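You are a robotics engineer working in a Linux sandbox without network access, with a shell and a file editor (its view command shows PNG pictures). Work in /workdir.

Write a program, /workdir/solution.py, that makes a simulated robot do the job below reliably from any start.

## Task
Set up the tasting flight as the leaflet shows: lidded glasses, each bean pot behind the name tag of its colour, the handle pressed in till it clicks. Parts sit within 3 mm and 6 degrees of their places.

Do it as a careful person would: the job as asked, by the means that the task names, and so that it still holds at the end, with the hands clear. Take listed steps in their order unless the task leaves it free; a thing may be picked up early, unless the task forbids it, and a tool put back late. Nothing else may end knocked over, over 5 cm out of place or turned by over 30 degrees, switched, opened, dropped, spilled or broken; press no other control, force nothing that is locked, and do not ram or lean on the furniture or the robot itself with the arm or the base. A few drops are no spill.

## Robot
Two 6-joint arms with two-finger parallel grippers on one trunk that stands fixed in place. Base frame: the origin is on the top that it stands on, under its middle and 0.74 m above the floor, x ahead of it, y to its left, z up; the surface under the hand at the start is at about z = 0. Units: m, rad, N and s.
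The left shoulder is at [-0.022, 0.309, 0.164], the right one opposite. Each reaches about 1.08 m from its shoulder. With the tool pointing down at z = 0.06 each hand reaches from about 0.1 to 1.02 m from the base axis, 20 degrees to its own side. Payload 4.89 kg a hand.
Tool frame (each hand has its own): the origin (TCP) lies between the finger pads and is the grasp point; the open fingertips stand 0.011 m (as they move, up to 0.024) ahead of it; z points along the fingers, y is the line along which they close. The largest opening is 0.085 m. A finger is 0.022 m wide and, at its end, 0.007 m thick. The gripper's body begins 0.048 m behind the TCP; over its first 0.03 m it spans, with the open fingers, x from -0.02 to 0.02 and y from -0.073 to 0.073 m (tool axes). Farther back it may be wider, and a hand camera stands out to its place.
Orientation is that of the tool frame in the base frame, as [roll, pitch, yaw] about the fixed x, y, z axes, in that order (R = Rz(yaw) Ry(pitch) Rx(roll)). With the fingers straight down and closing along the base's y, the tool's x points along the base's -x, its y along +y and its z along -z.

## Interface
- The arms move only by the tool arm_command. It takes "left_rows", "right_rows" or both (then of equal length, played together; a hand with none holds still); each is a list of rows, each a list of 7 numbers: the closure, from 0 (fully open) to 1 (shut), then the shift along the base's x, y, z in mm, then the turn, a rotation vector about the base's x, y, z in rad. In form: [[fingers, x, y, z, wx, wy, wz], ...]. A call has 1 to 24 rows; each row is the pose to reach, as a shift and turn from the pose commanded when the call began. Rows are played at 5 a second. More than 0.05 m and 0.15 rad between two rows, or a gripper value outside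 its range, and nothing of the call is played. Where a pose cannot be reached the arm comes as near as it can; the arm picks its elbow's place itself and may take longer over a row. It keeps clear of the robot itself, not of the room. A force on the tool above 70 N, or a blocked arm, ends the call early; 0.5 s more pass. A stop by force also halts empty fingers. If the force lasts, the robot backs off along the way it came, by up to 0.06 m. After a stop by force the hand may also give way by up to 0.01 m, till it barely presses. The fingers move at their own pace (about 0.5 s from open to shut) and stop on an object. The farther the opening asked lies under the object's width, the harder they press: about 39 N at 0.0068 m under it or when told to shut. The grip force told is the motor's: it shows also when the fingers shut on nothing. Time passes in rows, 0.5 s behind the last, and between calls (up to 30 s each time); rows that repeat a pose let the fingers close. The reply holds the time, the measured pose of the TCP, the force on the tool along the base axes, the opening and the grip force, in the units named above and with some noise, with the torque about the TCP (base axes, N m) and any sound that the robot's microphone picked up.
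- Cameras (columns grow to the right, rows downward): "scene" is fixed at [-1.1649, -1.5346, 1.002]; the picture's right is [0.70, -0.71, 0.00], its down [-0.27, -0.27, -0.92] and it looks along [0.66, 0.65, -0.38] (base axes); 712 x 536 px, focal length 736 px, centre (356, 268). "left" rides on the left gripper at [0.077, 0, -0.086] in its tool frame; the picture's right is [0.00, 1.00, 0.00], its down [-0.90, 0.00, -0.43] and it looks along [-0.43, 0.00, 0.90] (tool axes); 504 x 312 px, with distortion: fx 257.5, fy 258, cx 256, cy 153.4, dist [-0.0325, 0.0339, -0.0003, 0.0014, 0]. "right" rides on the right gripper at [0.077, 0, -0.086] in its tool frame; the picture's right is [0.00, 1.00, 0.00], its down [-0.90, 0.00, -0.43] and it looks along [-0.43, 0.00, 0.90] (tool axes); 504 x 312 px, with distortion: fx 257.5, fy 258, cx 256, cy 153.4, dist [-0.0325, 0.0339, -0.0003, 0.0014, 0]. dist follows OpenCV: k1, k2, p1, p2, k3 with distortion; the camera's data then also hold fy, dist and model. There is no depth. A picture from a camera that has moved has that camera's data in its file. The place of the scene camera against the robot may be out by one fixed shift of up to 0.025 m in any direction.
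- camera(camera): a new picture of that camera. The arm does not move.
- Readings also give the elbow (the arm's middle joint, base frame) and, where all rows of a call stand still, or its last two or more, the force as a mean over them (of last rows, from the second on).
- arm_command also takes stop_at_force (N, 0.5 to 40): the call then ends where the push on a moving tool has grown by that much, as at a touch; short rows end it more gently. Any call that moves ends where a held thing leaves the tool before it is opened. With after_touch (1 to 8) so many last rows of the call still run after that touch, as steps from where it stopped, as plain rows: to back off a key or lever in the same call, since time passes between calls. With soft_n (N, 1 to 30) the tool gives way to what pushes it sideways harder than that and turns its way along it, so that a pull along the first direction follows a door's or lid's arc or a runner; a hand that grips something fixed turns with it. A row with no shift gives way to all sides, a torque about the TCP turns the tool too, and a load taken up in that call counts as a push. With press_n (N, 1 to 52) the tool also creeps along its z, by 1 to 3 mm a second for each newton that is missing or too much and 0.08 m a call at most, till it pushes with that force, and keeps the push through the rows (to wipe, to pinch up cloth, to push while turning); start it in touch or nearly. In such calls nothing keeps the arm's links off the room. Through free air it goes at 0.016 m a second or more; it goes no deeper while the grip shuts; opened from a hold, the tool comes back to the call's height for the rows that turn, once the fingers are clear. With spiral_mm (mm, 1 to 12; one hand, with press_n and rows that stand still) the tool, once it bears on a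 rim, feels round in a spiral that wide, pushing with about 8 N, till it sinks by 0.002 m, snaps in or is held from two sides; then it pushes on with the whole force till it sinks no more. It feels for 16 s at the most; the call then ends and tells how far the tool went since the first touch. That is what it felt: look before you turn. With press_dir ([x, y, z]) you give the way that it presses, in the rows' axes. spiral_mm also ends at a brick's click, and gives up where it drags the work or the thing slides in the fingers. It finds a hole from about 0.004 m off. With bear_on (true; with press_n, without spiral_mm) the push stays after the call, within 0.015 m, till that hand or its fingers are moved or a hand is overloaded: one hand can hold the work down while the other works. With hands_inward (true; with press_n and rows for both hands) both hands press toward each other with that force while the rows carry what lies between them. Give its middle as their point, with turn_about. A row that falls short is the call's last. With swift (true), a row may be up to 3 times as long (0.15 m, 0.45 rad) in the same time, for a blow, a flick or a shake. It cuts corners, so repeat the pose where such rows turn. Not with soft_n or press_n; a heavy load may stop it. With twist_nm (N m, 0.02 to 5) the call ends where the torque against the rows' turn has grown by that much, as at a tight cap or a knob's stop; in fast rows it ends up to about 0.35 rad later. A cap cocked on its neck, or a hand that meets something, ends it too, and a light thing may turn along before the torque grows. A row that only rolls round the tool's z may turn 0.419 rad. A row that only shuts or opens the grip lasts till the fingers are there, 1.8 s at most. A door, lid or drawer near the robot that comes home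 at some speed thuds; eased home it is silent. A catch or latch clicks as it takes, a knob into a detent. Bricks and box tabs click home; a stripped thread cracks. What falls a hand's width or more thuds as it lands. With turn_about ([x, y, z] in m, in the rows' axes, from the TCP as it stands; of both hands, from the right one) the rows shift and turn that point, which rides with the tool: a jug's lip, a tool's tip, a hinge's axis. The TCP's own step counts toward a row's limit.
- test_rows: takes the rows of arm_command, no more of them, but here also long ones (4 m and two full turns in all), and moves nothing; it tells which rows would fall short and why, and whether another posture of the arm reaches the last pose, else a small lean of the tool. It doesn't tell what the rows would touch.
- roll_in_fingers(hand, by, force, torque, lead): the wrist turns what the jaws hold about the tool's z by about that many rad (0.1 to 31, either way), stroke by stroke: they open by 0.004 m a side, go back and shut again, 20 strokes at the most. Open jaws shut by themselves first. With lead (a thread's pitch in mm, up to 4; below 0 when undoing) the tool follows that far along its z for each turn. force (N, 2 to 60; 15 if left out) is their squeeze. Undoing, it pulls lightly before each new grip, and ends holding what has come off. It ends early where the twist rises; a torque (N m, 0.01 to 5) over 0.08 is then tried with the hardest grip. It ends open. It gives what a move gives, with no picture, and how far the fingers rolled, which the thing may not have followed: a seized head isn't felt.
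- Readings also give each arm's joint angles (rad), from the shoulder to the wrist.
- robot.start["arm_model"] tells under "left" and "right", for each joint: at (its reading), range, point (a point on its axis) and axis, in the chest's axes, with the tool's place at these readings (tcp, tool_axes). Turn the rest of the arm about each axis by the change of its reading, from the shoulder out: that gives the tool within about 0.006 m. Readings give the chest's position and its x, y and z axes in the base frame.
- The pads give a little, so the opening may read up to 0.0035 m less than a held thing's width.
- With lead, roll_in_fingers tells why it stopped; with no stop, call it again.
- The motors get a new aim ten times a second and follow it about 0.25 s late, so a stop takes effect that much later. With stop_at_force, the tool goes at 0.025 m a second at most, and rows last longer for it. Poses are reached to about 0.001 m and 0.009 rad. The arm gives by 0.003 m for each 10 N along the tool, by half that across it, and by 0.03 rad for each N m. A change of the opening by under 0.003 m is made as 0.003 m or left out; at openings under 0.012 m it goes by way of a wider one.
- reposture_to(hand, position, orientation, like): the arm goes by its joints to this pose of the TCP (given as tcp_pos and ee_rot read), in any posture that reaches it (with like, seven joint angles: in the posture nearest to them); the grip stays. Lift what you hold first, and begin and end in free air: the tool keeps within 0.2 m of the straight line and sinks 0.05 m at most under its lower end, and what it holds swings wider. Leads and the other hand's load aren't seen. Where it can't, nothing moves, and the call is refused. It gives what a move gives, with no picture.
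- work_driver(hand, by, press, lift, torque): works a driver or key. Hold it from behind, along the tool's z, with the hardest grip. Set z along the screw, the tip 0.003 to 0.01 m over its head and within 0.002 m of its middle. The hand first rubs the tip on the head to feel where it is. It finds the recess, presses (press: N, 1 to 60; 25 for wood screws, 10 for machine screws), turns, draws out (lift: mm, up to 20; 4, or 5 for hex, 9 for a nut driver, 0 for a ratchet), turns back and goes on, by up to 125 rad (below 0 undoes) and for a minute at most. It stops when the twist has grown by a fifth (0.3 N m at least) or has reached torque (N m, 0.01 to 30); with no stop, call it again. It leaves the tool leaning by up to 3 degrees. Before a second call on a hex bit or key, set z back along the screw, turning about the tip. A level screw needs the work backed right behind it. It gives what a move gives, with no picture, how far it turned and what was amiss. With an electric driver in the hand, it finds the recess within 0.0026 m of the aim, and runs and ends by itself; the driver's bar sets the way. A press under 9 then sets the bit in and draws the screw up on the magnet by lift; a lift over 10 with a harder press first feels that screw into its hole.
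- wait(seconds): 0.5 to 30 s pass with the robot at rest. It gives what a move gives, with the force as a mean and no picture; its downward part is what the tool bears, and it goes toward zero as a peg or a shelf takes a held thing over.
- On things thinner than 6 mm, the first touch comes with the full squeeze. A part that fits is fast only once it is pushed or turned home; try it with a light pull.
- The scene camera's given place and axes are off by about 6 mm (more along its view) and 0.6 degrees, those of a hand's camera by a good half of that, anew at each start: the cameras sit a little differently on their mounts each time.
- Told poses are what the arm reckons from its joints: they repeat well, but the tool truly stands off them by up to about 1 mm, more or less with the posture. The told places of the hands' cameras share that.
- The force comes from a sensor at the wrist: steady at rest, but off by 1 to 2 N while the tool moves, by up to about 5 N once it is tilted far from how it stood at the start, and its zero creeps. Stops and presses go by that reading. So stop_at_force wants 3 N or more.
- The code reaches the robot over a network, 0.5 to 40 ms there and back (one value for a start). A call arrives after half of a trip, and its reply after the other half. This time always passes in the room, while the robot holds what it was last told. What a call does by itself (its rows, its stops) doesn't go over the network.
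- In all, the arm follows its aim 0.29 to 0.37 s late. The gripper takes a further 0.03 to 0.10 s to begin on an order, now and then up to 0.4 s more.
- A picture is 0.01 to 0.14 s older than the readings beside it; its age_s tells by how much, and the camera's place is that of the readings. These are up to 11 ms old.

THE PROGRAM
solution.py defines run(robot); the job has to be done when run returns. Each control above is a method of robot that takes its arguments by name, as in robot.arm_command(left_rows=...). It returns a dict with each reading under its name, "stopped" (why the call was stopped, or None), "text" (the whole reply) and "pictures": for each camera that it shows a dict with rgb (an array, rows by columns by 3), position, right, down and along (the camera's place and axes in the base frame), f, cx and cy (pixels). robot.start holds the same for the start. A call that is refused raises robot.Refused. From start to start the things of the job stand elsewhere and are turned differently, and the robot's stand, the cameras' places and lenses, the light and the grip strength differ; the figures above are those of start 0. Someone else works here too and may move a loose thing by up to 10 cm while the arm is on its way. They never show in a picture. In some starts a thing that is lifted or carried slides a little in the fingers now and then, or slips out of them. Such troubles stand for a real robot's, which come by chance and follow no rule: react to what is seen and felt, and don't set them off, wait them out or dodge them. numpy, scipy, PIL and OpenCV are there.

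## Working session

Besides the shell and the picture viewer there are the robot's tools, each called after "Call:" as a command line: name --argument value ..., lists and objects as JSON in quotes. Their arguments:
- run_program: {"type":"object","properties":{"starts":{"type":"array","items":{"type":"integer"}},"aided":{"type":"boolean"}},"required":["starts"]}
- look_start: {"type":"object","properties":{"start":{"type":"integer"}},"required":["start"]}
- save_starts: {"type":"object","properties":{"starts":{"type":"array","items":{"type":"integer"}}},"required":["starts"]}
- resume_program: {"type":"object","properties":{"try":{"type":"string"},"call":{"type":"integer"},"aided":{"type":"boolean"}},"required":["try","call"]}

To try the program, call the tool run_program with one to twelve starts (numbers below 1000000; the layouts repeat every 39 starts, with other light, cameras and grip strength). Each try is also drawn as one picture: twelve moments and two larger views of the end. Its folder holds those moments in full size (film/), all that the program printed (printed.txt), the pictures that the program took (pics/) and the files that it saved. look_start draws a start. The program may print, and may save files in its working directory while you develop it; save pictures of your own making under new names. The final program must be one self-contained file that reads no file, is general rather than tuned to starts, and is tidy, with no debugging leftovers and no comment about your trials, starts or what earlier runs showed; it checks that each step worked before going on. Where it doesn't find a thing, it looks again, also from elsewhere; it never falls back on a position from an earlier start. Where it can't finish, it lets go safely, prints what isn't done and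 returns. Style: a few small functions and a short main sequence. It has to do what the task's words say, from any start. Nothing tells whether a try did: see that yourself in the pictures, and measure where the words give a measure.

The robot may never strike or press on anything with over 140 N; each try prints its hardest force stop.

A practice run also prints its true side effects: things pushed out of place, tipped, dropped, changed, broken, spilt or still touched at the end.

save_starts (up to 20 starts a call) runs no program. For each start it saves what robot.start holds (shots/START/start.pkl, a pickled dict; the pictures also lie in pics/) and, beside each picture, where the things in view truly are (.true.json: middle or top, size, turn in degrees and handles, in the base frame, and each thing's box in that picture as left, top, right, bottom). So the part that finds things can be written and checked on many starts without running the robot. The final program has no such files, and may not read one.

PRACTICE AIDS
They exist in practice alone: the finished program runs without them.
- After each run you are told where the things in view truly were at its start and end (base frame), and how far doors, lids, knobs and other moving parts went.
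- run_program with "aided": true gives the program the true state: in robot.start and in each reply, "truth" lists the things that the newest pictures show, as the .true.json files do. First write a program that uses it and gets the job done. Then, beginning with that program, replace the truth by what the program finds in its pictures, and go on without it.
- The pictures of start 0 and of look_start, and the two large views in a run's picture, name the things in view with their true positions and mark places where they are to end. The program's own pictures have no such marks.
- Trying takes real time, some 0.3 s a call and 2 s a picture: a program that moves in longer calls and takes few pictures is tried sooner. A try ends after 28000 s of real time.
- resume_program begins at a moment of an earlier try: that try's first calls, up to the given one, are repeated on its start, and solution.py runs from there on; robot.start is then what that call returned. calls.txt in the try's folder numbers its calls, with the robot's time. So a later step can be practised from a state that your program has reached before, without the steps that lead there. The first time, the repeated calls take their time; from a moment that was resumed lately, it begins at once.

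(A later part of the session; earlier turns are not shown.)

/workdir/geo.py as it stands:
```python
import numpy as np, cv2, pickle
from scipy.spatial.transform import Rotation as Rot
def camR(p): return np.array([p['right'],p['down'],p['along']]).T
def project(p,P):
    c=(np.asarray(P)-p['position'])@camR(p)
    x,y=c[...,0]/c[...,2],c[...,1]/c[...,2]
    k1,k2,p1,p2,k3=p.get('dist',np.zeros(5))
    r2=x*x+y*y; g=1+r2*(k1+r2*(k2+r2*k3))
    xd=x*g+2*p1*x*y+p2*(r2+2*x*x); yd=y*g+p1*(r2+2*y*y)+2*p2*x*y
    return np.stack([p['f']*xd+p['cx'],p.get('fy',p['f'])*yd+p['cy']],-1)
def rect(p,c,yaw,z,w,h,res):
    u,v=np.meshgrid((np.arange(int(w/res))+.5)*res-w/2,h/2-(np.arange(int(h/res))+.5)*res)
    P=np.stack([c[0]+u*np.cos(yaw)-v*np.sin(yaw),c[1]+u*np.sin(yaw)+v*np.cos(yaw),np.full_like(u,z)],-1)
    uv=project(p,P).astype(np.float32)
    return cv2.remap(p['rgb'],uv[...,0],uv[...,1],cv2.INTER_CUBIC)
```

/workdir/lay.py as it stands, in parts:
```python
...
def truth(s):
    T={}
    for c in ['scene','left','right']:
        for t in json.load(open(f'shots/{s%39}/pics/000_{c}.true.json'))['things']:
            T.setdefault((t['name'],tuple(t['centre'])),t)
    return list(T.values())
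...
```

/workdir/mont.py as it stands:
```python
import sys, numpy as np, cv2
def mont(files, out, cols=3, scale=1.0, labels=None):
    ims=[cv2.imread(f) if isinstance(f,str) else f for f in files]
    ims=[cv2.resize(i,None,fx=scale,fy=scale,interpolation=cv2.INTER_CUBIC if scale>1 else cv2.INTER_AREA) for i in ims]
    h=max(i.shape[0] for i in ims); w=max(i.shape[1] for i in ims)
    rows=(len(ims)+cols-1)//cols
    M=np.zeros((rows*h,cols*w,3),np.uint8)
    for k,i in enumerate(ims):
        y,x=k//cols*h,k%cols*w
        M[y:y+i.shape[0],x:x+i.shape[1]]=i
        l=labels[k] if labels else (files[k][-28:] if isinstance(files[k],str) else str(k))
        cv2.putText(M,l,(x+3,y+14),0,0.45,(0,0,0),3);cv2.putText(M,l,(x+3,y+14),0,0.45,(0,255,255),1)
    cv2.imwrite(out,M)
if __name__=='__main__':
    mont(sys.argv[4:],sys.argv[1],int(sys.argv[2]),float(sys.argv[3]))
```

Call:
run_program --starts '[28,21,22,0,3,25,33,16,38,13]'

```text
start 28: the program ran to its end; ended at 57 s after 31 calls; force stops 0; side effects: none; picture: runs/007_start28/film.png
truly, at the start (base frame, m): flight board middle [0.294, -0.033, 0.011], turned -77.0 degrees; tasting glass middle [0.212, 0.192, 0.03], turned -83.0 degrees; aroma lid middle [0.384, 0.235, 0.014], turned 110.0 degrees; red bean pot middle [0.392, -0.255, 0.016], turned -76.0 degrees; red name tag middle [0.481, -0.354, 0.023], turned -80.0 degrees; tasting glass middle [0.16, 0.306, 0.03], turned -59.0 degrees; aroma lid middle [0.382, 0.321, 0.014], turned -77.0 degrees; orange bean pot middle [0.273, -0.298, 0.016], turned -51.0 degrees; orange name tag middle [0.536, -0.344, 0.023], turned -80.0 degrees; tasting glass middle [0.291, 0.212, 0.03], turned -113.0 degrees; aroma lid middle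 [0.506, 0.18, 0.014], turned -66.0 degrees; purple bean pot middle [0.288, -0.396, 0.016], turned -4.0 degrees; purple name tag middle [0.47, -0.291, 0.023], turned -80.0 degrees; tasting glass middle [0.3, 0.298, 0.03], turned -77.0 degrees; aroma lid middle [0.485, 0.307, 0.014], turned -95.0 degrees; green bean pot middle [0.353, -0.328, 0.016], turned -87.0 degrees
truly, at the end (base frame, m): flight board middle [0.294, -0.033, 0.011], turned -77.0 degrees; aroma lid middle [0.384, 0.235, 0.014], turned 110.0 degrees; aroma lid middle [0.382, 0.321, 0.014], turned -77.0 degrees; orange bean pot middle [0.273, -0.298, 0.016], turned -51.0 degrees; orange name tag middle [0.536, -0.344, 0.023], turned -80.0 degrees; tasting glass middle [0.291, 0.212, 0.03], turned -113.0 degrees; aroma lid middle [0.506, 0.18, 0.014], turned -66.0 degrees; tasting glass middle [0.3, 0.298, 0.03], turned -77.0 degrees; aroma lid middle [0.485, 0.307, 0.014], turned -95.0 degrees; green name tag middle [0.525, -0.281, 0.023], turned -80.0 degrees; carry handle middle [0.483, -0.016, 0.085], turned -80.0 degrees
28 79.76728248596191

start 21: the program ran to its end; ended at 55 s after 31 calls; force stops 0; side effects: none; picture: runs/007_start21/film.png
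truly, at the start (base frame, m): flight board middle [0.323, 0.025, 0.011], turned -86.0 degrees; tasting glass middle [0.184, 0.18, 0.03], turned -85.0 degrees; aroma lid middle [0.389, 0.296, 0.014], turned -83.0 degrees; red bean pot middle [0.246, -0.263, 0.016], turned -74.0 degrees; red name tag middle [0.458, -0.302, 0.023], turned -83.0 degrees; tasting glass middle [0.192, 0.313, 0.03], turned -58.0 degrees; aroma lid middle [0.387, 0.417, 0.014], turned -63.0 degrees; orange bean pot middle [0.212, -0.15, 0.016], turned -40.0 degrees; orange name tag middle [0.513, -0.295, 0.023], turned -83.0 degrees; tasting glass middle [0.315, 0.265, 0.03], turned -105.0 degrees; aroma lid middle [0.496, 0.274, 0.014], turned -78.0 degrees; purple bean pot middle [0.391, -0.351, 0.016], turned -61.0 degrees; purple name tag middle [0.45, -0.238, 0.023], turned -83.0 degrees; tasting glass middle [0.303, 0.379, 0.03], turned -106.0 degrees; aroma lid middle [0.484, 0.351, 0.014], turned -98.0 degrees; green bean pot middle [0.36, -0.27, 0.016], turned 106.0 degrees
truly, at the end (base frame, m): flight board middle [0.323, 0.025, 0.011], turned -86.0 degrees; tasting glass middle [0.184, 0.18, 0.03], turned -85.0 degrees; aroma lid middle [0.389, 0.296, 0.014], turned -83.0 degrees; red bean pot middle [0.246, -0.263, 0.016], turned -74.0 degrees; red name tag middle [0.458, -0.302, 0.023], turned -83.0 degrees; tasting glass middle [0.192, 0.313, 0.03], turned -58.0 degrees; aroma lid middle [0.387, 0.417, 0.014], turned -63.0 degrees; orange bean pot middle [0.212, -0.15, 0.016], turned -40.0 degrees; orange name tag middle [0.513, -0.295, 0.023], turned -83.0 degrees; tasting glass middle [0.315, 0.265, 0.03], turned -105.0 degrees; aroma lid middle [0.496, 0.274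, 0.014], turned -78.0 degrees; purple bean pot middle [0.391, -0.351, 0.016], turned -61.0 degrees; purple name tag middle [0.45, -0.238, 0.023], turned -83.0 degrees; tasting glass middle [0.303, 0.379, 0.03], turned -106.0 degrees; aroma lid middle [0.484, 0.351, 0.014], turned -98.0 degrees; green bean pot middle [0.36, -0.27, 0.016], turned 106.0 degrees
21 76.83232617378235

start 22: the program ran to its end; ended at 56 s after 31 calls; force stops 0; side effects: none; picture: runs/007_start22/film.png
truly, at the start (base frame, m): flight board middle [0.17, 0.011, 0.011], turned -83.0 degrees; tasting glass middle [0.362, 0.177, 0.03], turned -95.0 degrees; aroma lid middle [0.39, 0.26, 0.014], turned -126.0 degrees; red bean pot middle [0.352, -0.193, 0.016], turned -120.0 degrees; red name tag middle [0.414, -0.319, 0.023], turned -87.0 degrees; tasting glass middle [0.158, 0.315, 0.03], turned -103.0 degrees; aroma lid middle [0.404, 0.402, 0.014], turned -78.0 degrees; orange bean pot middle [0.168, -0.251, 0.016], turned -28.0 degrees; orange name tag middle [0.47, -0.316, 0.023], turned -87.0 degrees; tasting glass middle [0.255, 0.277, 0.03], turned -93.0 degrees; aroma lid middle [0.496, 0.291, 0.014], turned 1.0 degrees; purple bean pot middle [0.336, -0.354, 0.016], turned -20.0 degrees; purple name tag middle [0.411, -0.255, 0.023], turned -87.0 degrees; tasting glass middle [0.332, 0.366, 0.03], turned -91.0 degrees; aroma lid middle [0.499, 0.366, 0.014], turned -89.0 degrees; green name tag middle [0.467, -0.252, 0.023], turned -87.0 degrees
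truly, at the end (base frame, m): flight board middle [0.17, 0.011, 0.011], turned -83.0 degrees; tasting glass middle [0.362, 0.177, 0.03], turned -95.0 degrees; aroma lid middle [0.39, 0.26, 0.014], turned -126.0 degrees; red bean pot middle [0.352, -0.193, 0.016], turned -120.0 degrees; tasting glass middle [0.158, 0.315, 0.03], turned -103.0 degrees; aroma lid middle [0.404, 0.402, 0.014], turned -78.0 degrees; orange bean pot middle [0.168, -0.251, 0.016], turned -28.0 degrees; orange name tag middle [0.47, -0.316, 0.023], turned -87.0 degrees; tasting glass middle [0.255, 0.277, 0.03], turned -93.0 degrees; purple name tag middle [0.411, -0.255, 0.023], turned -87.0 degrees; aroma lid middle [0.499, 0.366, 0.014], turned -89.0 degrees; green name tag middle [0.467, -0.252, 0.023], turned -87.0 degrees; carry handle middle [0.461, 0.016, 0.085], turned -87.0 degrees
22 80.26682662963867

start 0: the program ran to its end; ended at 57 s after 31 calls; force stops 0; side effects: none; picture: runs/007_start0/film.png
truly, at the start (base frame, m): flight board middle [0.265, -0.008, 0.011], turned -85.0 degrees; tasting glass middle [0.051, 0.136, 0.03], turned -73.0 degrees; aroma lid middle [0.323, 0.249, 0.014], turned -71.0 degrees; red bean pot middle [0.314, -0.233, 0.016], turned 20.0 degrees; red name tag middle [0.397, -0.296, 0.023], turned -79.0 degrees; tasting glass middle [0.118, 0.209, 0.03], turned -98.0 degrees; aroma lid middle [0.211, 0.334, 0.014], turned -63.0 degrees; orange bean pot middle [0.159, -0.183, 0.016], turned -51.0 degrees; orange name tag middle [0.452, -0.286, 0.023], turned -79.0 degrees; tasting glass middle [0.123, 0.287, 0.03], turned -64.0 degrees; aroma lid middle [0.384, 0.299, 0.014], turned -79.0 degrees; purple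 bean pot middle [0.342, -0.353, 0.016], turned 13.0 degrees; purple name tag middle [0.385, -0.233, 0.023], turned -79.0 degrees; tasting glass middle [0.239, 0.232, 0.03], turned -67.0 degrees; aroma lid middle [0.352, 0.407, 0.014], turned -84.0 degrees; green bean pot middle [0.132, -0.251, 0.016], turned 64.0 degrees
truly, at the end (base frame, m): flight board middle [0.265, -0.008, 0.011], turned -85.0 degrees; tasting glass middle [0.051, 0.136, 0.03], turned -73.0 degrees; aroma lid middle [0.323, 0.249, 0.014], turned -71.0 degrees; red bean pot middle [0.314, -0.233, 0.016], turned 20.0 degrees; red name tag middle [0.397, -0.296, 0.023], turned -79.0 degrees; tasting glass middle [0.118, 0.209, 0.03], turned -98.0 degrees; aroma lid middle [0.211, 0.334, 0.014], turned -63.0 degrees; orange bean pot middle [0.159, -0.183, 0.016], turned -51.0 degrees; orange name tag middle [0.452, -0.286, 0.023], turned -79.0 degrees; tasting glass middle [0.123, 0.287, 0.03], turned -64.0 degrees; aroma lid middle [0.384, 0.299, 0.014], turned -79.0 degrees; purple bean pot middle [0.342, -0.353, 0.016], turned 13.0 degrees; purple name tag middle [0.385, -0.233, 0.023], turned -79.0 degrees; tasting glass middle [0.239, 0.232, 0.03], turned -67.0 degrees; aroma lid middle [0.352, 0.407, 0.014], turned -84.0 degrees; green bean pot middle [0.132, -0.251, 0.016], turned 64.0 degrees
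0 84.49255585670471

start 3: the program ran to its end; ended at 59 s after 32 calls; force stops 0; side effects: none; picture: runs/007_start3/film.png
truly, at the start (base frame, m): flight board middle [0.206, -0.171, 0.011], turned -8.0 degrees; tasting glass middle [0.123, 0.06, 0.03], turned -108.0 degrees; aroma lid middle [0.392, 0.12, 0.014], turned -96.0 degrees; red bean pot middle [0.338, -0.331, 0.016], turned -79.0 degrees; red name tag middle [0.412, -0.456, 0.023], turned -85.0 degrees; tasting glass middle [0.115, 0.215, 0.03], turned -94.0 degrees; aroma lid middle [0.327, 0.215, 0.014], turned -90.0 degrees; orange bean pot middle [0.321, -0.401, 0.016], turned -8.0 degrees; orange name tag middle [0.467, -0.451, 0.023], turned -85.0 degrees; tasting glass middle [0.234, -0.014, 0.03], turned -77.0 degrees; aroma lid middle [0.461, 0.138, 0.014], turned -85.0 degrees; purple bean pot middle [0.345, -0.467, 0.016], turned 40.0 degrees; purple name tag middle [0.406, -0.392, 0.023], turned -85.0 degrees; tasting glass middle [0.223, 0.174, 0.03], turned -76.0 degrees; aroma lid middle [0.439, 0.227, 0.014], turned -75.0 degrees; green bean pot middle [0.244, -0.499, 0.016], turned 77.0 degrees
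truly, at the end (base frame, m): flight board middle [0.206, -0.171, 0.011], turned -8.0 degrees; tasting glass middle [0.123, 0.06, 0.03], turned -108.0 degrees; aroma lid middle [0.392, 0.12, 0.014], turned -96.0 degrees; red bean pot middle [0.338, -0.331, 0.016], turned -79.0 degrees; red name tag middle [0.412, -0.456, 0.023], turned -85.0 degrees; tasting glass middle [0.115, 0.215, 0.03], turned -94.0 degrees; aroma lid middle [0.327, 0.215, 0.014], turned -90.0 degrees; orange bean pot middle [0.321, -0.401, 0.016], turned -8.0 degrees; orange name tag middle [0.467, -0.451, 0.023], turned -85.0 degrees; tasting glass middle [0.234, -0.014, 0.03], turned -77.0 degrees; aroma lid middle [0.461, 0.138, 0.014], turned -85.0 degrees; purple bean pot middle [0.345, -0.467, 0.016], turned 40.0 degrees; purple name tag middle [0.406, -0.392, 0.023], turned -85.0 degrees; tasting glass middle [0.223, 0.174, 0.03], turned -76.0 degrees; aroma lid middle [0.439, 0.227, 0.014], turned -75.0 degrees; green bean pot middle [0.244, -0.499, 0.016], turned 77.0 degrees
3 85.2638783454895

start 25: the program ran to its end; ended at 56 s after 32 calls; force stops 0; side effects: none; picture: runs/007_start25/film.png
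truly, at the start (base frame, m): flight board middle [0.184, 0.199, 0.011], turned 10.0 degrees; tasting glass middle [0.227, 0.407, 0.03], turned -70.0 degrees; aroma lid middle [0.394, 0.392, 0.014], turned -81.0 degrees; red bean pot middle [0.354, -0.055, 0.016], turned -116.0 degrees; red name tag middle [0.453, -0.168, 0.023], turned -82.0 degrees; tasting glass middle [0.21, 0.487, 0.03], turned -84.0 degrees; aroma lid middle [0.382, 0.483, 0.014], turned -76.0 degrees; orange bean pot middle [0.251, -0.135, 0.016], turned -38.0 degrees; orange name tag middle [0.508, -0.16, 0.023], turned -82.0 degrees; tasting glass middle [0.308, 0.395, 0.03], turned -82.0 degrees; aroma lid middle [0.474, 0.419, 0.014], turned -88.0 degrees; purple bean pot middle [0.397, -0.217, 0.016], turned 39.0 degrees; purple name tag middle [0.444, -0.104, 0.023], turned -82.0 degrees; tasting glass middle [0.306, 0.481, 0.03], turned -72.0 degrees; aroma lid middle [0.352, 0.577, 0.014], turned -107.0 degrees; green bean pot middle [0.187, -0.217, 0.016], turned 65.0 degrees
truly, at the end (base frame, m): flight board middle [0.184, 0.199, 0.011], turned 10.0 degrees; tasting glass middle [0.227, 0.407, 0.03], turned -70.0 degrees; aroma lid middle [0.394, 0.392, 0.014], turned -81.0 degrees; red name tag middle [0.453, -0.168, 0.023], turned -82.0 degrees; tasting glass middle [0.21, 0.487, 0.03], turned -84.0 degrees; aroma lid middle [0.382, 0.483, 0.014], turned -76.0 degrees; orange name tag middle [0.508, -0.16, 0.023], turned -82.0 degrees; tasting glass middle [0.308, 0.395, 0.03], turned -82.0 degrees; aroma lid middle [0.474, 0.419, 0.014], turned -88.0 degrees; purple name tag middle [0.444, -0.104, 0.023], turned -82.0 degrees; tasting glass middle [0.306, 0.481, 0.03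], turned -72.0 degrees; aroma lid middle [0.352, 0.577, 0.014], turned -107.0 degrees; green bean pot middle [0.187, -0.217, 0.016], turned 65.0 degrees; green name tag middle [0.499, -0.096, 0.023], turned -82.0 degrees; carry handle middle [0.468, 0.17, 0.085], turned -82.0 degrees
25 79.27111744880676

start 33: the program ran to its end; ended at 59 s after 32 calls; force stops 0; side effects: none; picture: runs/007_start33/film.png
truly, at the start (base frame, m): flight board middle [0.222, -0.203, 0.011], turned 171.0 degrees; tasting glass middle [0.236, 0.035, 0.03], turned -123.0 degrees; aroma lid middle [0.356, 0.117, 0.014], turned -123.0 degrees; red bean pot middle [0.368, -0.347, 0.016], turned -75.0 degrees; red name tag middle [0.397, -0.534, 0.023], turned -93.0 degrees; tasting glass middle [0.149, 0.129, 0.03], turned -76.0 degrees; aroma lid middle [0.448, 0.04, 0.014], turned -114.0 degrees; orange bean pot middle [0.22, -0.352, 0.016], turned -109.0 degrees; orange name tag middle [0.453, -0.536, 0.023], turned -93.0 degrees; tasting glass middle [0.278, -0.048, 0.03], turned -72.0 degrees; aroma lid middle [0.536, 0.032, 0.014], turned -84.0 degrees; purple bean pot middle [0.312, -0.511, 0.016], turned -176.0 degrees; purple name tag middle [0.4, -0.47, 0.023], turned -93.0 degrees; tasting glass middle [0.358, 0.021, 0.03], turned -93.0 degrees; aroma lid middle [0.513, 0.134, 0.014], turned -147.0 degrees; green bean pot middle [0.145, -0.495, 0.016], turned 78.0 degrees
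truly, at the end (base frame, m): flight board middle [0.222, -0.203, 0.011], turned 171.0 degrees; tasting glass middle [0.236, 0.035, 0.03], turned -123.0 degrees; aroma lid middle [0.356, 0.117, 0.014], turned -123.0 degrees; red bean pot middle [0.368, -0.347, 0.016], turned -75.0 degrees; tasting glass middle [0.149, 0.129, 0.03], turned -76.0 degrees; aroma lid middle [0.448, 0.04, 0.014], turned -114.0 degrees; orange bean pot middle [0.22, -0.352, 0.016], turned -109.0 degrees; tasting glass middle [0.278, -0.048, 0.03], turned -72.0 degrees; aroma lid middle [0.536, 0.032, 0.014], turned -84.0 degrees; purple bean pot middle [0.312, -0.511, 0.016], turned -176.0 degrees; tasting glass middle [0.358, 0.021, 0.03], turned -93.0 degrees; aroma lid middle [0.513, 0.134, 0.014], turned -147.0 degrees; green bean pot middle [0.145, -0.495, 0.016], turned 78.0 degrees; carry handle middle [0.476, -0.205, 0.085], turned -93.0 degrees
33 78.49863290786743

start 16: the program ran to its end; ended at 56 s after 32 calls; force stops 0; side effects: none; picture: runs/007_start16/film.png
truly, at the start (base frame, m): flight board middle [0.315, 0.138, 0.011], turned -95.0 degrees; tasting glass middle [0.272, 0.407, 0.03], turned -133.0 degrees; aroma lid middle [0.446, 0.358, 0.014], turned -86.0 degrees; red bean pot middle [0.272, -0.1, 0.016], turned -122.0 degrees; red name tag middle [0.326, -0.197, 0.023], turned -100.0 degrees; tasting glass middle [0.17, 0.478, 0.03], turned -135.0 degrees; aroma lid middle [0.41, 0.522, 0.014], turned -125.0 degrees; orange bean pot middle [0.101, 0.035, 0.016], turned -18.0 degrees; orange name tag middle [0.381, -0.207, 0.023], turned -100.0 degrees; tasting glass middle [0.363, 0.374, 0.03], turned -116.0 degrees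; aroma lid middle [0.542, 0.355, 0.014], turned -87.0 degrees; purple bean pot middle [0.264, -0.179, 0.016], turned 2.0 degrees; purple name tag middle [0.338, -0.134, 0.023], turned -100.0 degrees; tasting glass middle [0.312, 0.508, 0.03], turned -89.0 degrees; aroma lid middle [0.482, 0.455, 0.014], turned -81.0 degrees; green bean pot middle [0.159, -0.085, 0.016], turned 59.0 degrees
truly, at the end (base frame, m): flight board middle [0.315, 0.138, 0.011], turned -95.0 degrees; tasting glass middle [0.272, 0.407, 0.03], turned -133.0 degrees; aroma lid middle [0.446, 0.358, 0.014], turned -86.0 degrees; red bean pot middle [0.272, -0.1, 0.016], turned -122.0 degrees; tasting glass middle [0.17, 0.478, 0.03], turned -135.0 degrees; aroma lid middle [0.41, 0.522, 0.014], turned -125.0 degrees; orange bean pot middle [0.101, 0.035, 0.016], turned -18.0 degrees; orange name tag middle [0.381, -0.207, 0.023], turned -100.0 degrees; tasting glass middle [0.363, 0.374, 0.03], turned -116.0 degrees; aroma lid middle [0.542, 0.355, 0.014], turned -87.0 degrees; purple bean pot middle [0.264, -0.179, 0.016], turned 2.0 degrees; purple name tag middle [0.338, -0.134, 0.023], turned -100.0 degrees; tasting glass middle [0.312, 0.508, 0.03], turned -89.0 degrees; aroma lid middle [0.482, 0.455, 0.014], turned -81.0 degrees; green bean pot middle [0.159, -0.085, 0.016], turned 59.0 degrees; green name tag middle [0.393, -0.144, 0.023], turned -100.0 degrees
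16 80.4017379283905

start 38: the program ran to its end; ended at 53 s after 31 calls; force stops 1, the hardest at 71 N; side effects: none; picture: runs/007_start38/film.png
truly, at the start (base frame, m): flight board middle [0.237, 0.14, 0.011], turned -121.0 degrees; tasting glass middle [0.32, 0.394, 0.03], turned -92.0 degrees; aroma lid middle [0.49, 0.308, 0.014], turned -113.0 degrees; red bean pot middle [0.122, -0.09, 0.016], turned -131.0 degrees; red name tag middle [0.178, -0.184, 0.023], turned -120.0 degrees; tasting glass middle [0.416, 0.497, 0.03], turned -104.0 degrees; aroma lid middle [0.531, 0.396, 0.014], turned -114.0 degrees; orange bean pot middle [0.079, 0.119, 0.016], turned -90.0 degrees; orange name tag middle [0.226, -0.212, 0.023], turned -120.0 degrees; tasting glass middle [0.374, 0.318, 0.03], turned -115.0 degrees; aroma lid middle [0.561, 0.256, 0.014], turned -132.0 degrees; purple bean pot middle [0.079, -0.169, 0.016], turned -27.0 degrees; purple name tag middle [0.21, -0.129, 0.023], turned -120.0 degrees; tasting glass middle [0.453, 0.405, 0.03], turned -122.0 degrees; aroma lid middle [0.627, 0.391, 0.014], turned -94.0 degrees; green bean pot middle [0.042, -0.084, 0.016], turned 30.0 degrees
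truly, at the end (base frame, m): flight board middle [0.237, 0.14, 0.011], turned -121.0 degrees; tasting glass middle [0.32, 0.394, 0.03], turned -92.0 degrees; aroma lid middle [0.49, 0.308, 0.014], turned -113.0 degrees; red bean pot middle [0.122, -0.09, 0.016], turned -131.0 degrees; red name tag middle [0.178, -0.184, 0.023], turned -120.0 degrees; tasting glass middle [0.416, 0.497, 0.03], turned -104.0 degrees; aroma lid middle [0.531, 0.396, 0.014], turned -114.0 degrees; orange bean pot middle [0.079, 0.119, 0.016], turned -90.0 degrees; orange name tag middle [0.226, -0.212, 0.023], turned -120.0 degrees; tasting glass middle [0.374, 0.318, 0.03], turned -115.0 degrees; aroma lid middle [0.561, 0.256, 0.014], turned -132.0 degrees; purple bean pot middle [0.079, -0.169, 0.016], turned -27.0 degrees; purple name tag middle [0.21, -0.129, 0.023], turned -120.0 degrees; tasting glass middle [0.453, 0.405, 0.03], turned -122.0 degrees; aroma lid middle [0.627, 0.391, 0.014], turned -94.0 degrees; green bean pot middle [0.042, -0.084, 0.016], turned 30.0 degrees
STOP/short stopped in row 13 (right hand): the force on the tool passed its limit at 71 N (the readings are from after the stop); the commanded pose is now the measured one [-0.0958 -0.347   0.0097]
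38 79.43433141708374

start 13: the program ran to its end; ended at 58 s after 31 calls; force stops 0; side effects: none; picture: runs/007_start13/film.png
truly, at the start (base frame, m): flight board middle [0.261, -0.106, 0.011], turned 68.0 degrees; tasting glass middle [0.155, 0.133, 0.03], turned -116.0 degrees; aroma lid middle [0.36, 0.141, 0.014], turned -71.0 degrees; red bean pot middle [0.334, -0.364, 0.016], turned -144.0 degrees; red name tag middle [0.399, -0.434, 0.023], turned -88.0 degrees; aroma lid middle [0.35, 0.263, 0.014], turned -71.0 degrees; orange bean pot middle [0.155, -0.358, 0.016], turned -26.0 degrees; orange name tag middle [0.454, -0.432, 0.023], turned -88.0 degrees; aroma lid middle [0.507, 0.075, 0.014], turned -70.0 degrees; purple bean pot middle [0.325, -0.443, 0.016], turned 108.0 degrees; purple name tag middle [0.396, -0.37, 0.023], turned -88.0 degrees; tasting glass middle [0.238, 0.274, 0.03], turned -96.0 degrees; aroma lid middle [0.457, 0.283, 0.014], turned -60.0 degrees; green bean pot middle [0.203, -0.478, 0.016], turned 45.0 degrees; green name tag middle [0.452, -0.368, 0.023], turned -88.0 degrees; carry handle middle [0.447, -0.1, 0.085], turned -88.0 degrees
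truly, at the end (base frame, m): flight board middle [0.261, -0.106, 0.011], turned 68.0 degrees; tasting glass middle [0.155, 0.133, 0.03], turned -116.0 degrees; aroma lid middle [0.36, 0.141, 0.014], turned -71.0 degrees; red bean pot middle [0.334, -0.364, 0.016], turned -144.0 degrees; red name tag middle [0.399, -0.434, 0.023], turned -88.0 degrees; tasting glass middle [0.117, 0.239, 0.03], turned -80.0 degrees; aroma lid middle [0.35, 0.263, 0.014], turned -71.0 degrees; orange bean pot middle [0.155, -0.358, 0.016], turned -26.0 degrees; orange name tag middle [0.454, -0.432, 0.023], turned -88.0 degrees; tasting glass middle [0.285, 0.143, 0.03], turned -96.0 degrees; aroma lid middle [0.507, 0.075, 0.014], turned -70.0 degrees; purple bean pot middle [0.325, -0.443, 0.016], turned 108.0 degrees; purple name tag middle [0.396, -0.37, 0.023], turned -88.0 degrees; tasting glass middle [0.238, 0.274, 0.03], turned -96.0 degrees; aroma lid middle [0.457, 0.283, 0.014], turned -60.0 degrees; green bean pot middle [0.203, -0.478, 0.016], turned 45.0 degrees
13 83.56312870979309
```

```bash
cd /workdir; cat > ds.py <<'E'
import pickle,glob,cv2,numpy as np
STARTS=[28, 21, 22, 0, 3, 25, 33, 16, 38, 13]
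def load(s): return pickle.load(open(f'runs/007_start{s}/log.pkl','rb'))
E
python3 -c "
from ds import *
from mont import mont
L=load(38)
print([(l['tag'],np.round(l['last'][l['hand']+'_tcp_pos'],2).tolist()) for l in L])
mont([l['pic']['rgb'][:,:,::-1].copy() for l in L if l['tag']!='cal']+[l['pic']['rgb'][:,:,::-1].copy() for l in load(28) if l['tag']!='cal'],'v/a.png',4,1)
"
```

```text
[('a', [0.45, 0.33, 0.31]), ('b', [0.33, 0.45, 0.28]), ('c', [0.3, 0.12, 0.28]), ('d', [0.47, 0.08, 0.32]), ('cal', [0.24, 0.14, 0.2]), ('cal', [0.24, 0.14, 0.2]), ('cal', [0.24, 0.14, 0.2]), ('a', [0.35, -0.68, 0.32]), ('b', [0.33, -0.45, 0.28]), ('c', [0.3, -0.12, 0.28]), ('d', [0.47, -0.08, 0.32]), ('cal', [0.24, 0.14, 0.2]), ('cal', [0.24, 0.14, 0.2]), ('cal', [0.24, 0.14, 0.2])]
```

View /workdir/v/a.png

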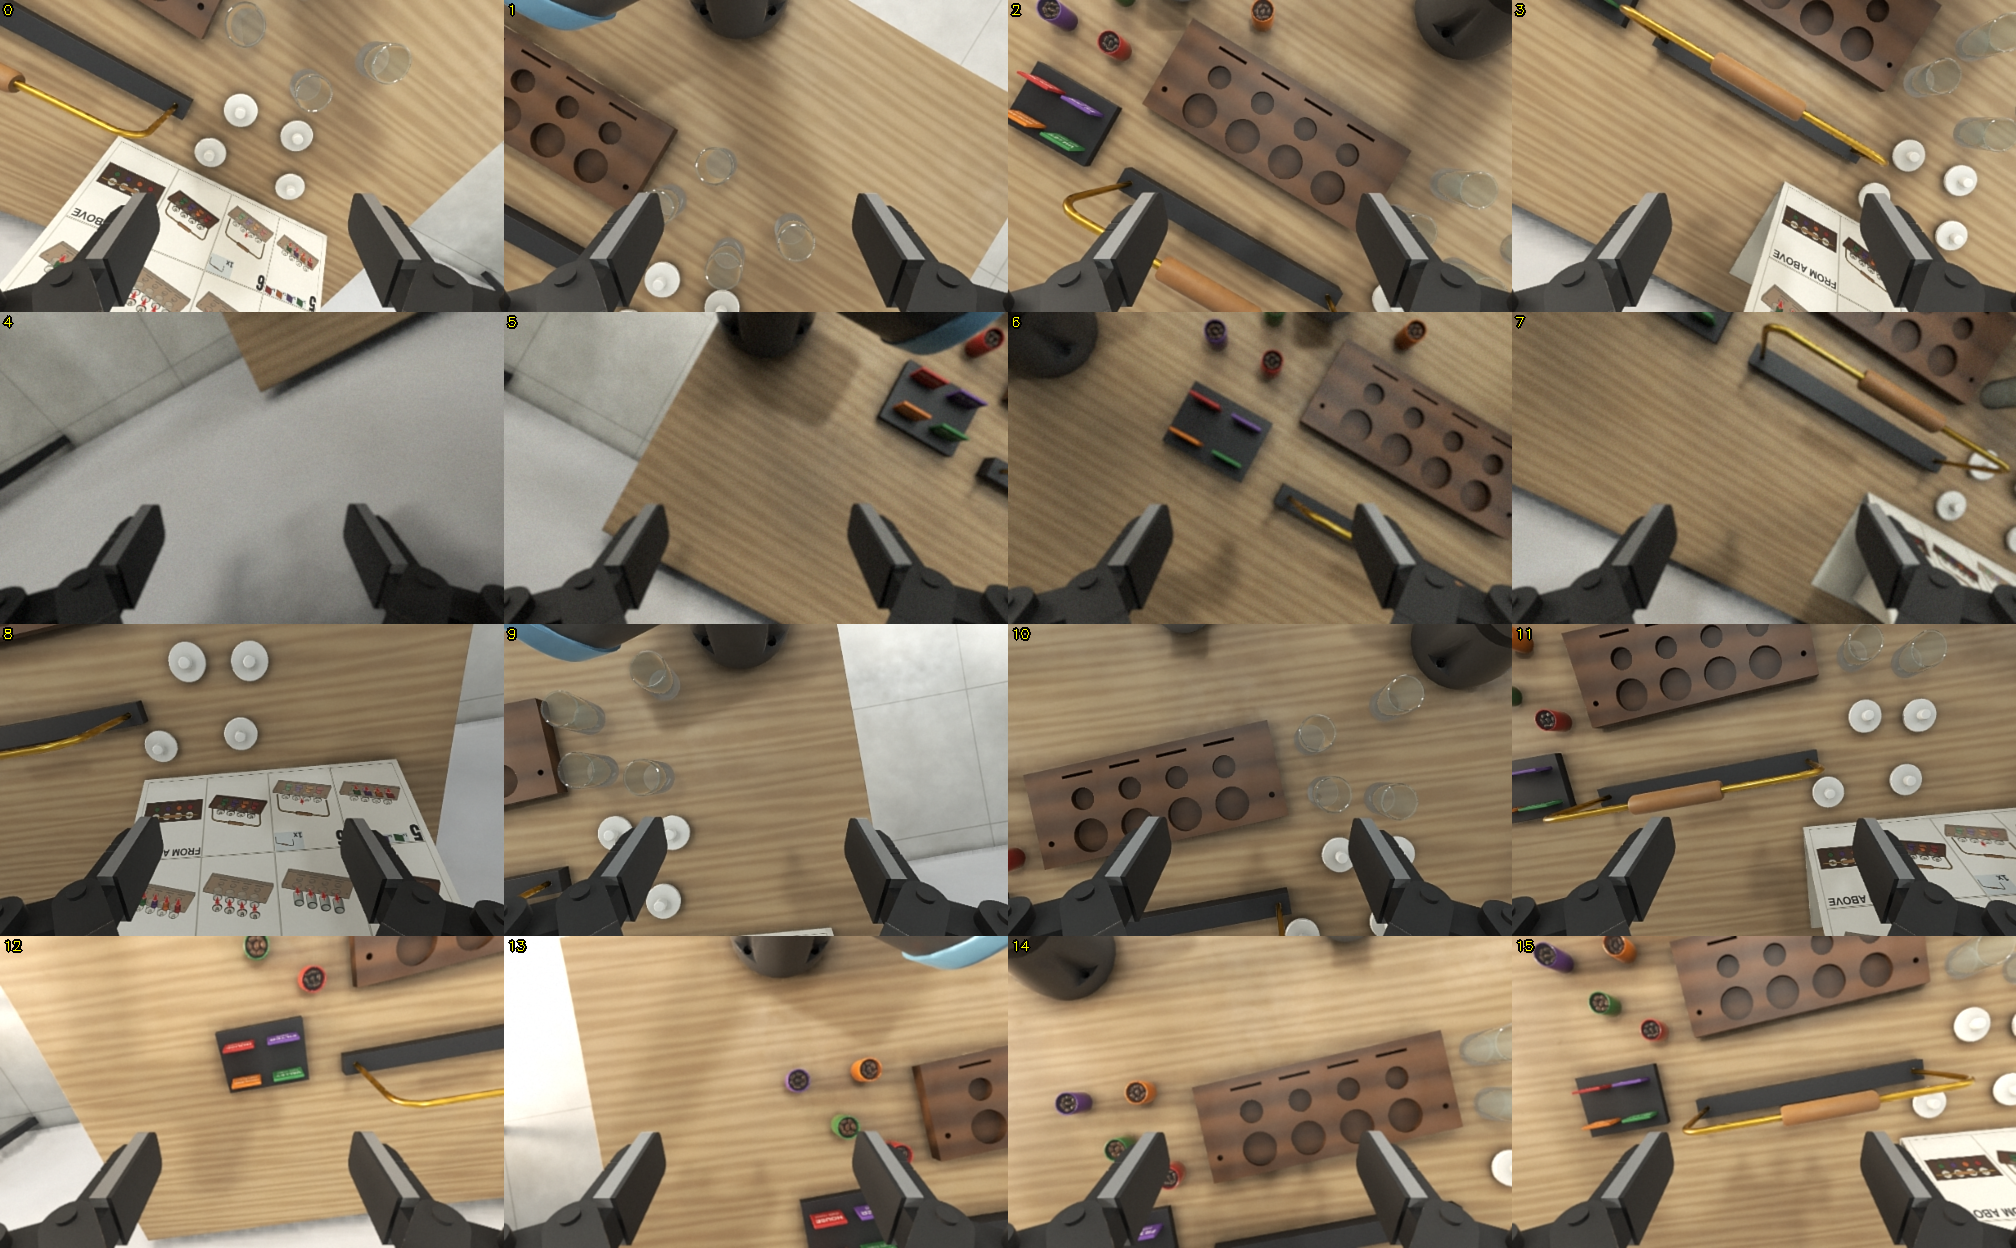

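```bash
cd /workdir; python3 -c "
from ds import *
from geo import *
from lay import truth
import collections
np.set_printoptions(precision=2,suppress=True,linewidth=200)
S=collections.defaultdict(list)
for s in STARTS:
    L=load(s)
    for h in ('left','right'):
        V=[l for l in L if l['hand']==h]
        w=np.median(np.concatenate([l['pic']['rgb'][:180].reshape(-1,3) for l in V[:4]]),0)
        print(s,h,w,[ (np.median(l['pic']['rgb'][:180].reshape(-1,3),0)/w).round(2).tolist() for l in V[:3]]) if s in (28,21,22) else 0
        for l in V[:4]:
            p=l['pic']; im=p['rgb']/w
            for t in truth(s):
                c=np.array(t['centre']); n=t['name']
                if 'board' in n: c[2]=.022
                if 'glass' in n: c[2]=0.005
                if 'handle' in n: c[2]=.155
                u,v=project(p,c).astype(int)
                if 10<u<494 and 10<v<180:
                    r=9 if 'pot' in n or 'tag' in n else 3
                    px=im[v-r:v+r,u-r:u+r].reshape(-1,3)
                    if r>3:
                        k={'red':[1,-1,0],'orange':[1,0,-1],'purple':[0,-1,1],'green':[-1,1,0]}[n.split()[0]]
                        px=px[np.argsort(px@k)[-30:]]
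                    S[n].append(np.median(px,0))
for n,v in S.items(): print(n,len(v),np.percentile(v,10,0),np.median(v,0),np.percentile(v,90,0))
"; python3 -c "
from ds import *
from mont import mont
L=load(22)
import cv2
P='runs/006_start1/pics/'
ims=[cv2.imread(P+'070_left.png')[110:300,160:350],cv2.imread(P+'140_left.png')[90:280,160:350],cv2.imread(P+'263_right.png')[0:190,0:250],cv2.imread(P+'178_right.png')[110:300,160:350]]
ims+=[cv2.imread('shots/10/pics/000_scene.png')[330:490,160:410],cv2.imread('shots/10/pics/000_scene.png')[140:350,280:460],cv2.imread('shots/15/pics/000_scene.png')[330:500,210:460],cv2.imread('shots/21/pics/000_scene.png')[200:450,300:520]]
mont(ims,'v/a.png',4,2)
"
```

```text
28 left [136. 116.  89.] [[0.96, 0.97, 0.94], [1.11, 1.13, 1.16], [1.01, 1.02, 1.03]]
28 right [189. 160. 118.] [[1.05, 1.04, 1.03], [1.03, 1.02, 1.03], [1.01, 1.01, 1.04]]
21 left [138. 119.  91.] [[0.99, 0.98, 0.96], [1.02, 1.03, 1.04], [1.09, 1.09, 1.1]]
21 right [138. 119.  93.] [[1.01, 1.02, 1.0], [1.15, 1.18, 1.19], [1.02, 1.03, 1.03]]
22 left [145. 130. 100.] [[1.08, 1.09, 1.08], [1.04, 1.05, 1.06], [0.9, 0.9, 0.89]]
22 right [172. 146. 106.] [[0.96, 0.95, 0.93], [1.09, 1.1, 1.12], [0.96, 0.95, 0.95]]
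aroma lid 90 [1.16 1.34 1.67] [1.34 1.57 1.98] [1.47 1.72 2.18]
tasting glass 90 [0.77 0.85 0.95] [0.86 0.94 1.04] [0.95 1.05 1.18]
flight board 27 [0.69 0.6  0.6 ] [0.79 0.7  0.74] [0.83 0.78 0.85]
red bean pot 26 [0.71 0.29 0.3 ] [0.78 0.38 0.4 ] [0.95 0.51 0.62]
purple name tag 25 [0.67 0.6  1.28] [0.77 0.67 1.46] [0.82 0.73 1.57]
red name tag 23 [1.02 0.48 0.59] [1.13 0.56 0.69] [1.22 0.58 0.72]
orange name tag 23 [1.18 0.83 0.46] [1.26 0.96 0.59] [1.41 1.12 0.76]
green bean pot 15 [0.35 0.59 0.47] [0.41 0.67 0.53] [0.53 0.79 0.7 ]
orange bean pot 24 [0.79 0.5  0.21] [0.89 0.58 0.29] [1.05 0.68 0.5 ]
purple bean pot 19 [0.45 0.38 0.78] [0.56 0.5  0.93] [0.72 0.65 1.2 ]
green name tag 5 [0.51 1.01 0.84] [0.57 1.09 0.94] [0.59 1.13 0.98]
carry handle 3 [0.9  0.76 0.65] [1.1  0.96 0.82] [1.13 1.03 0.93]
```

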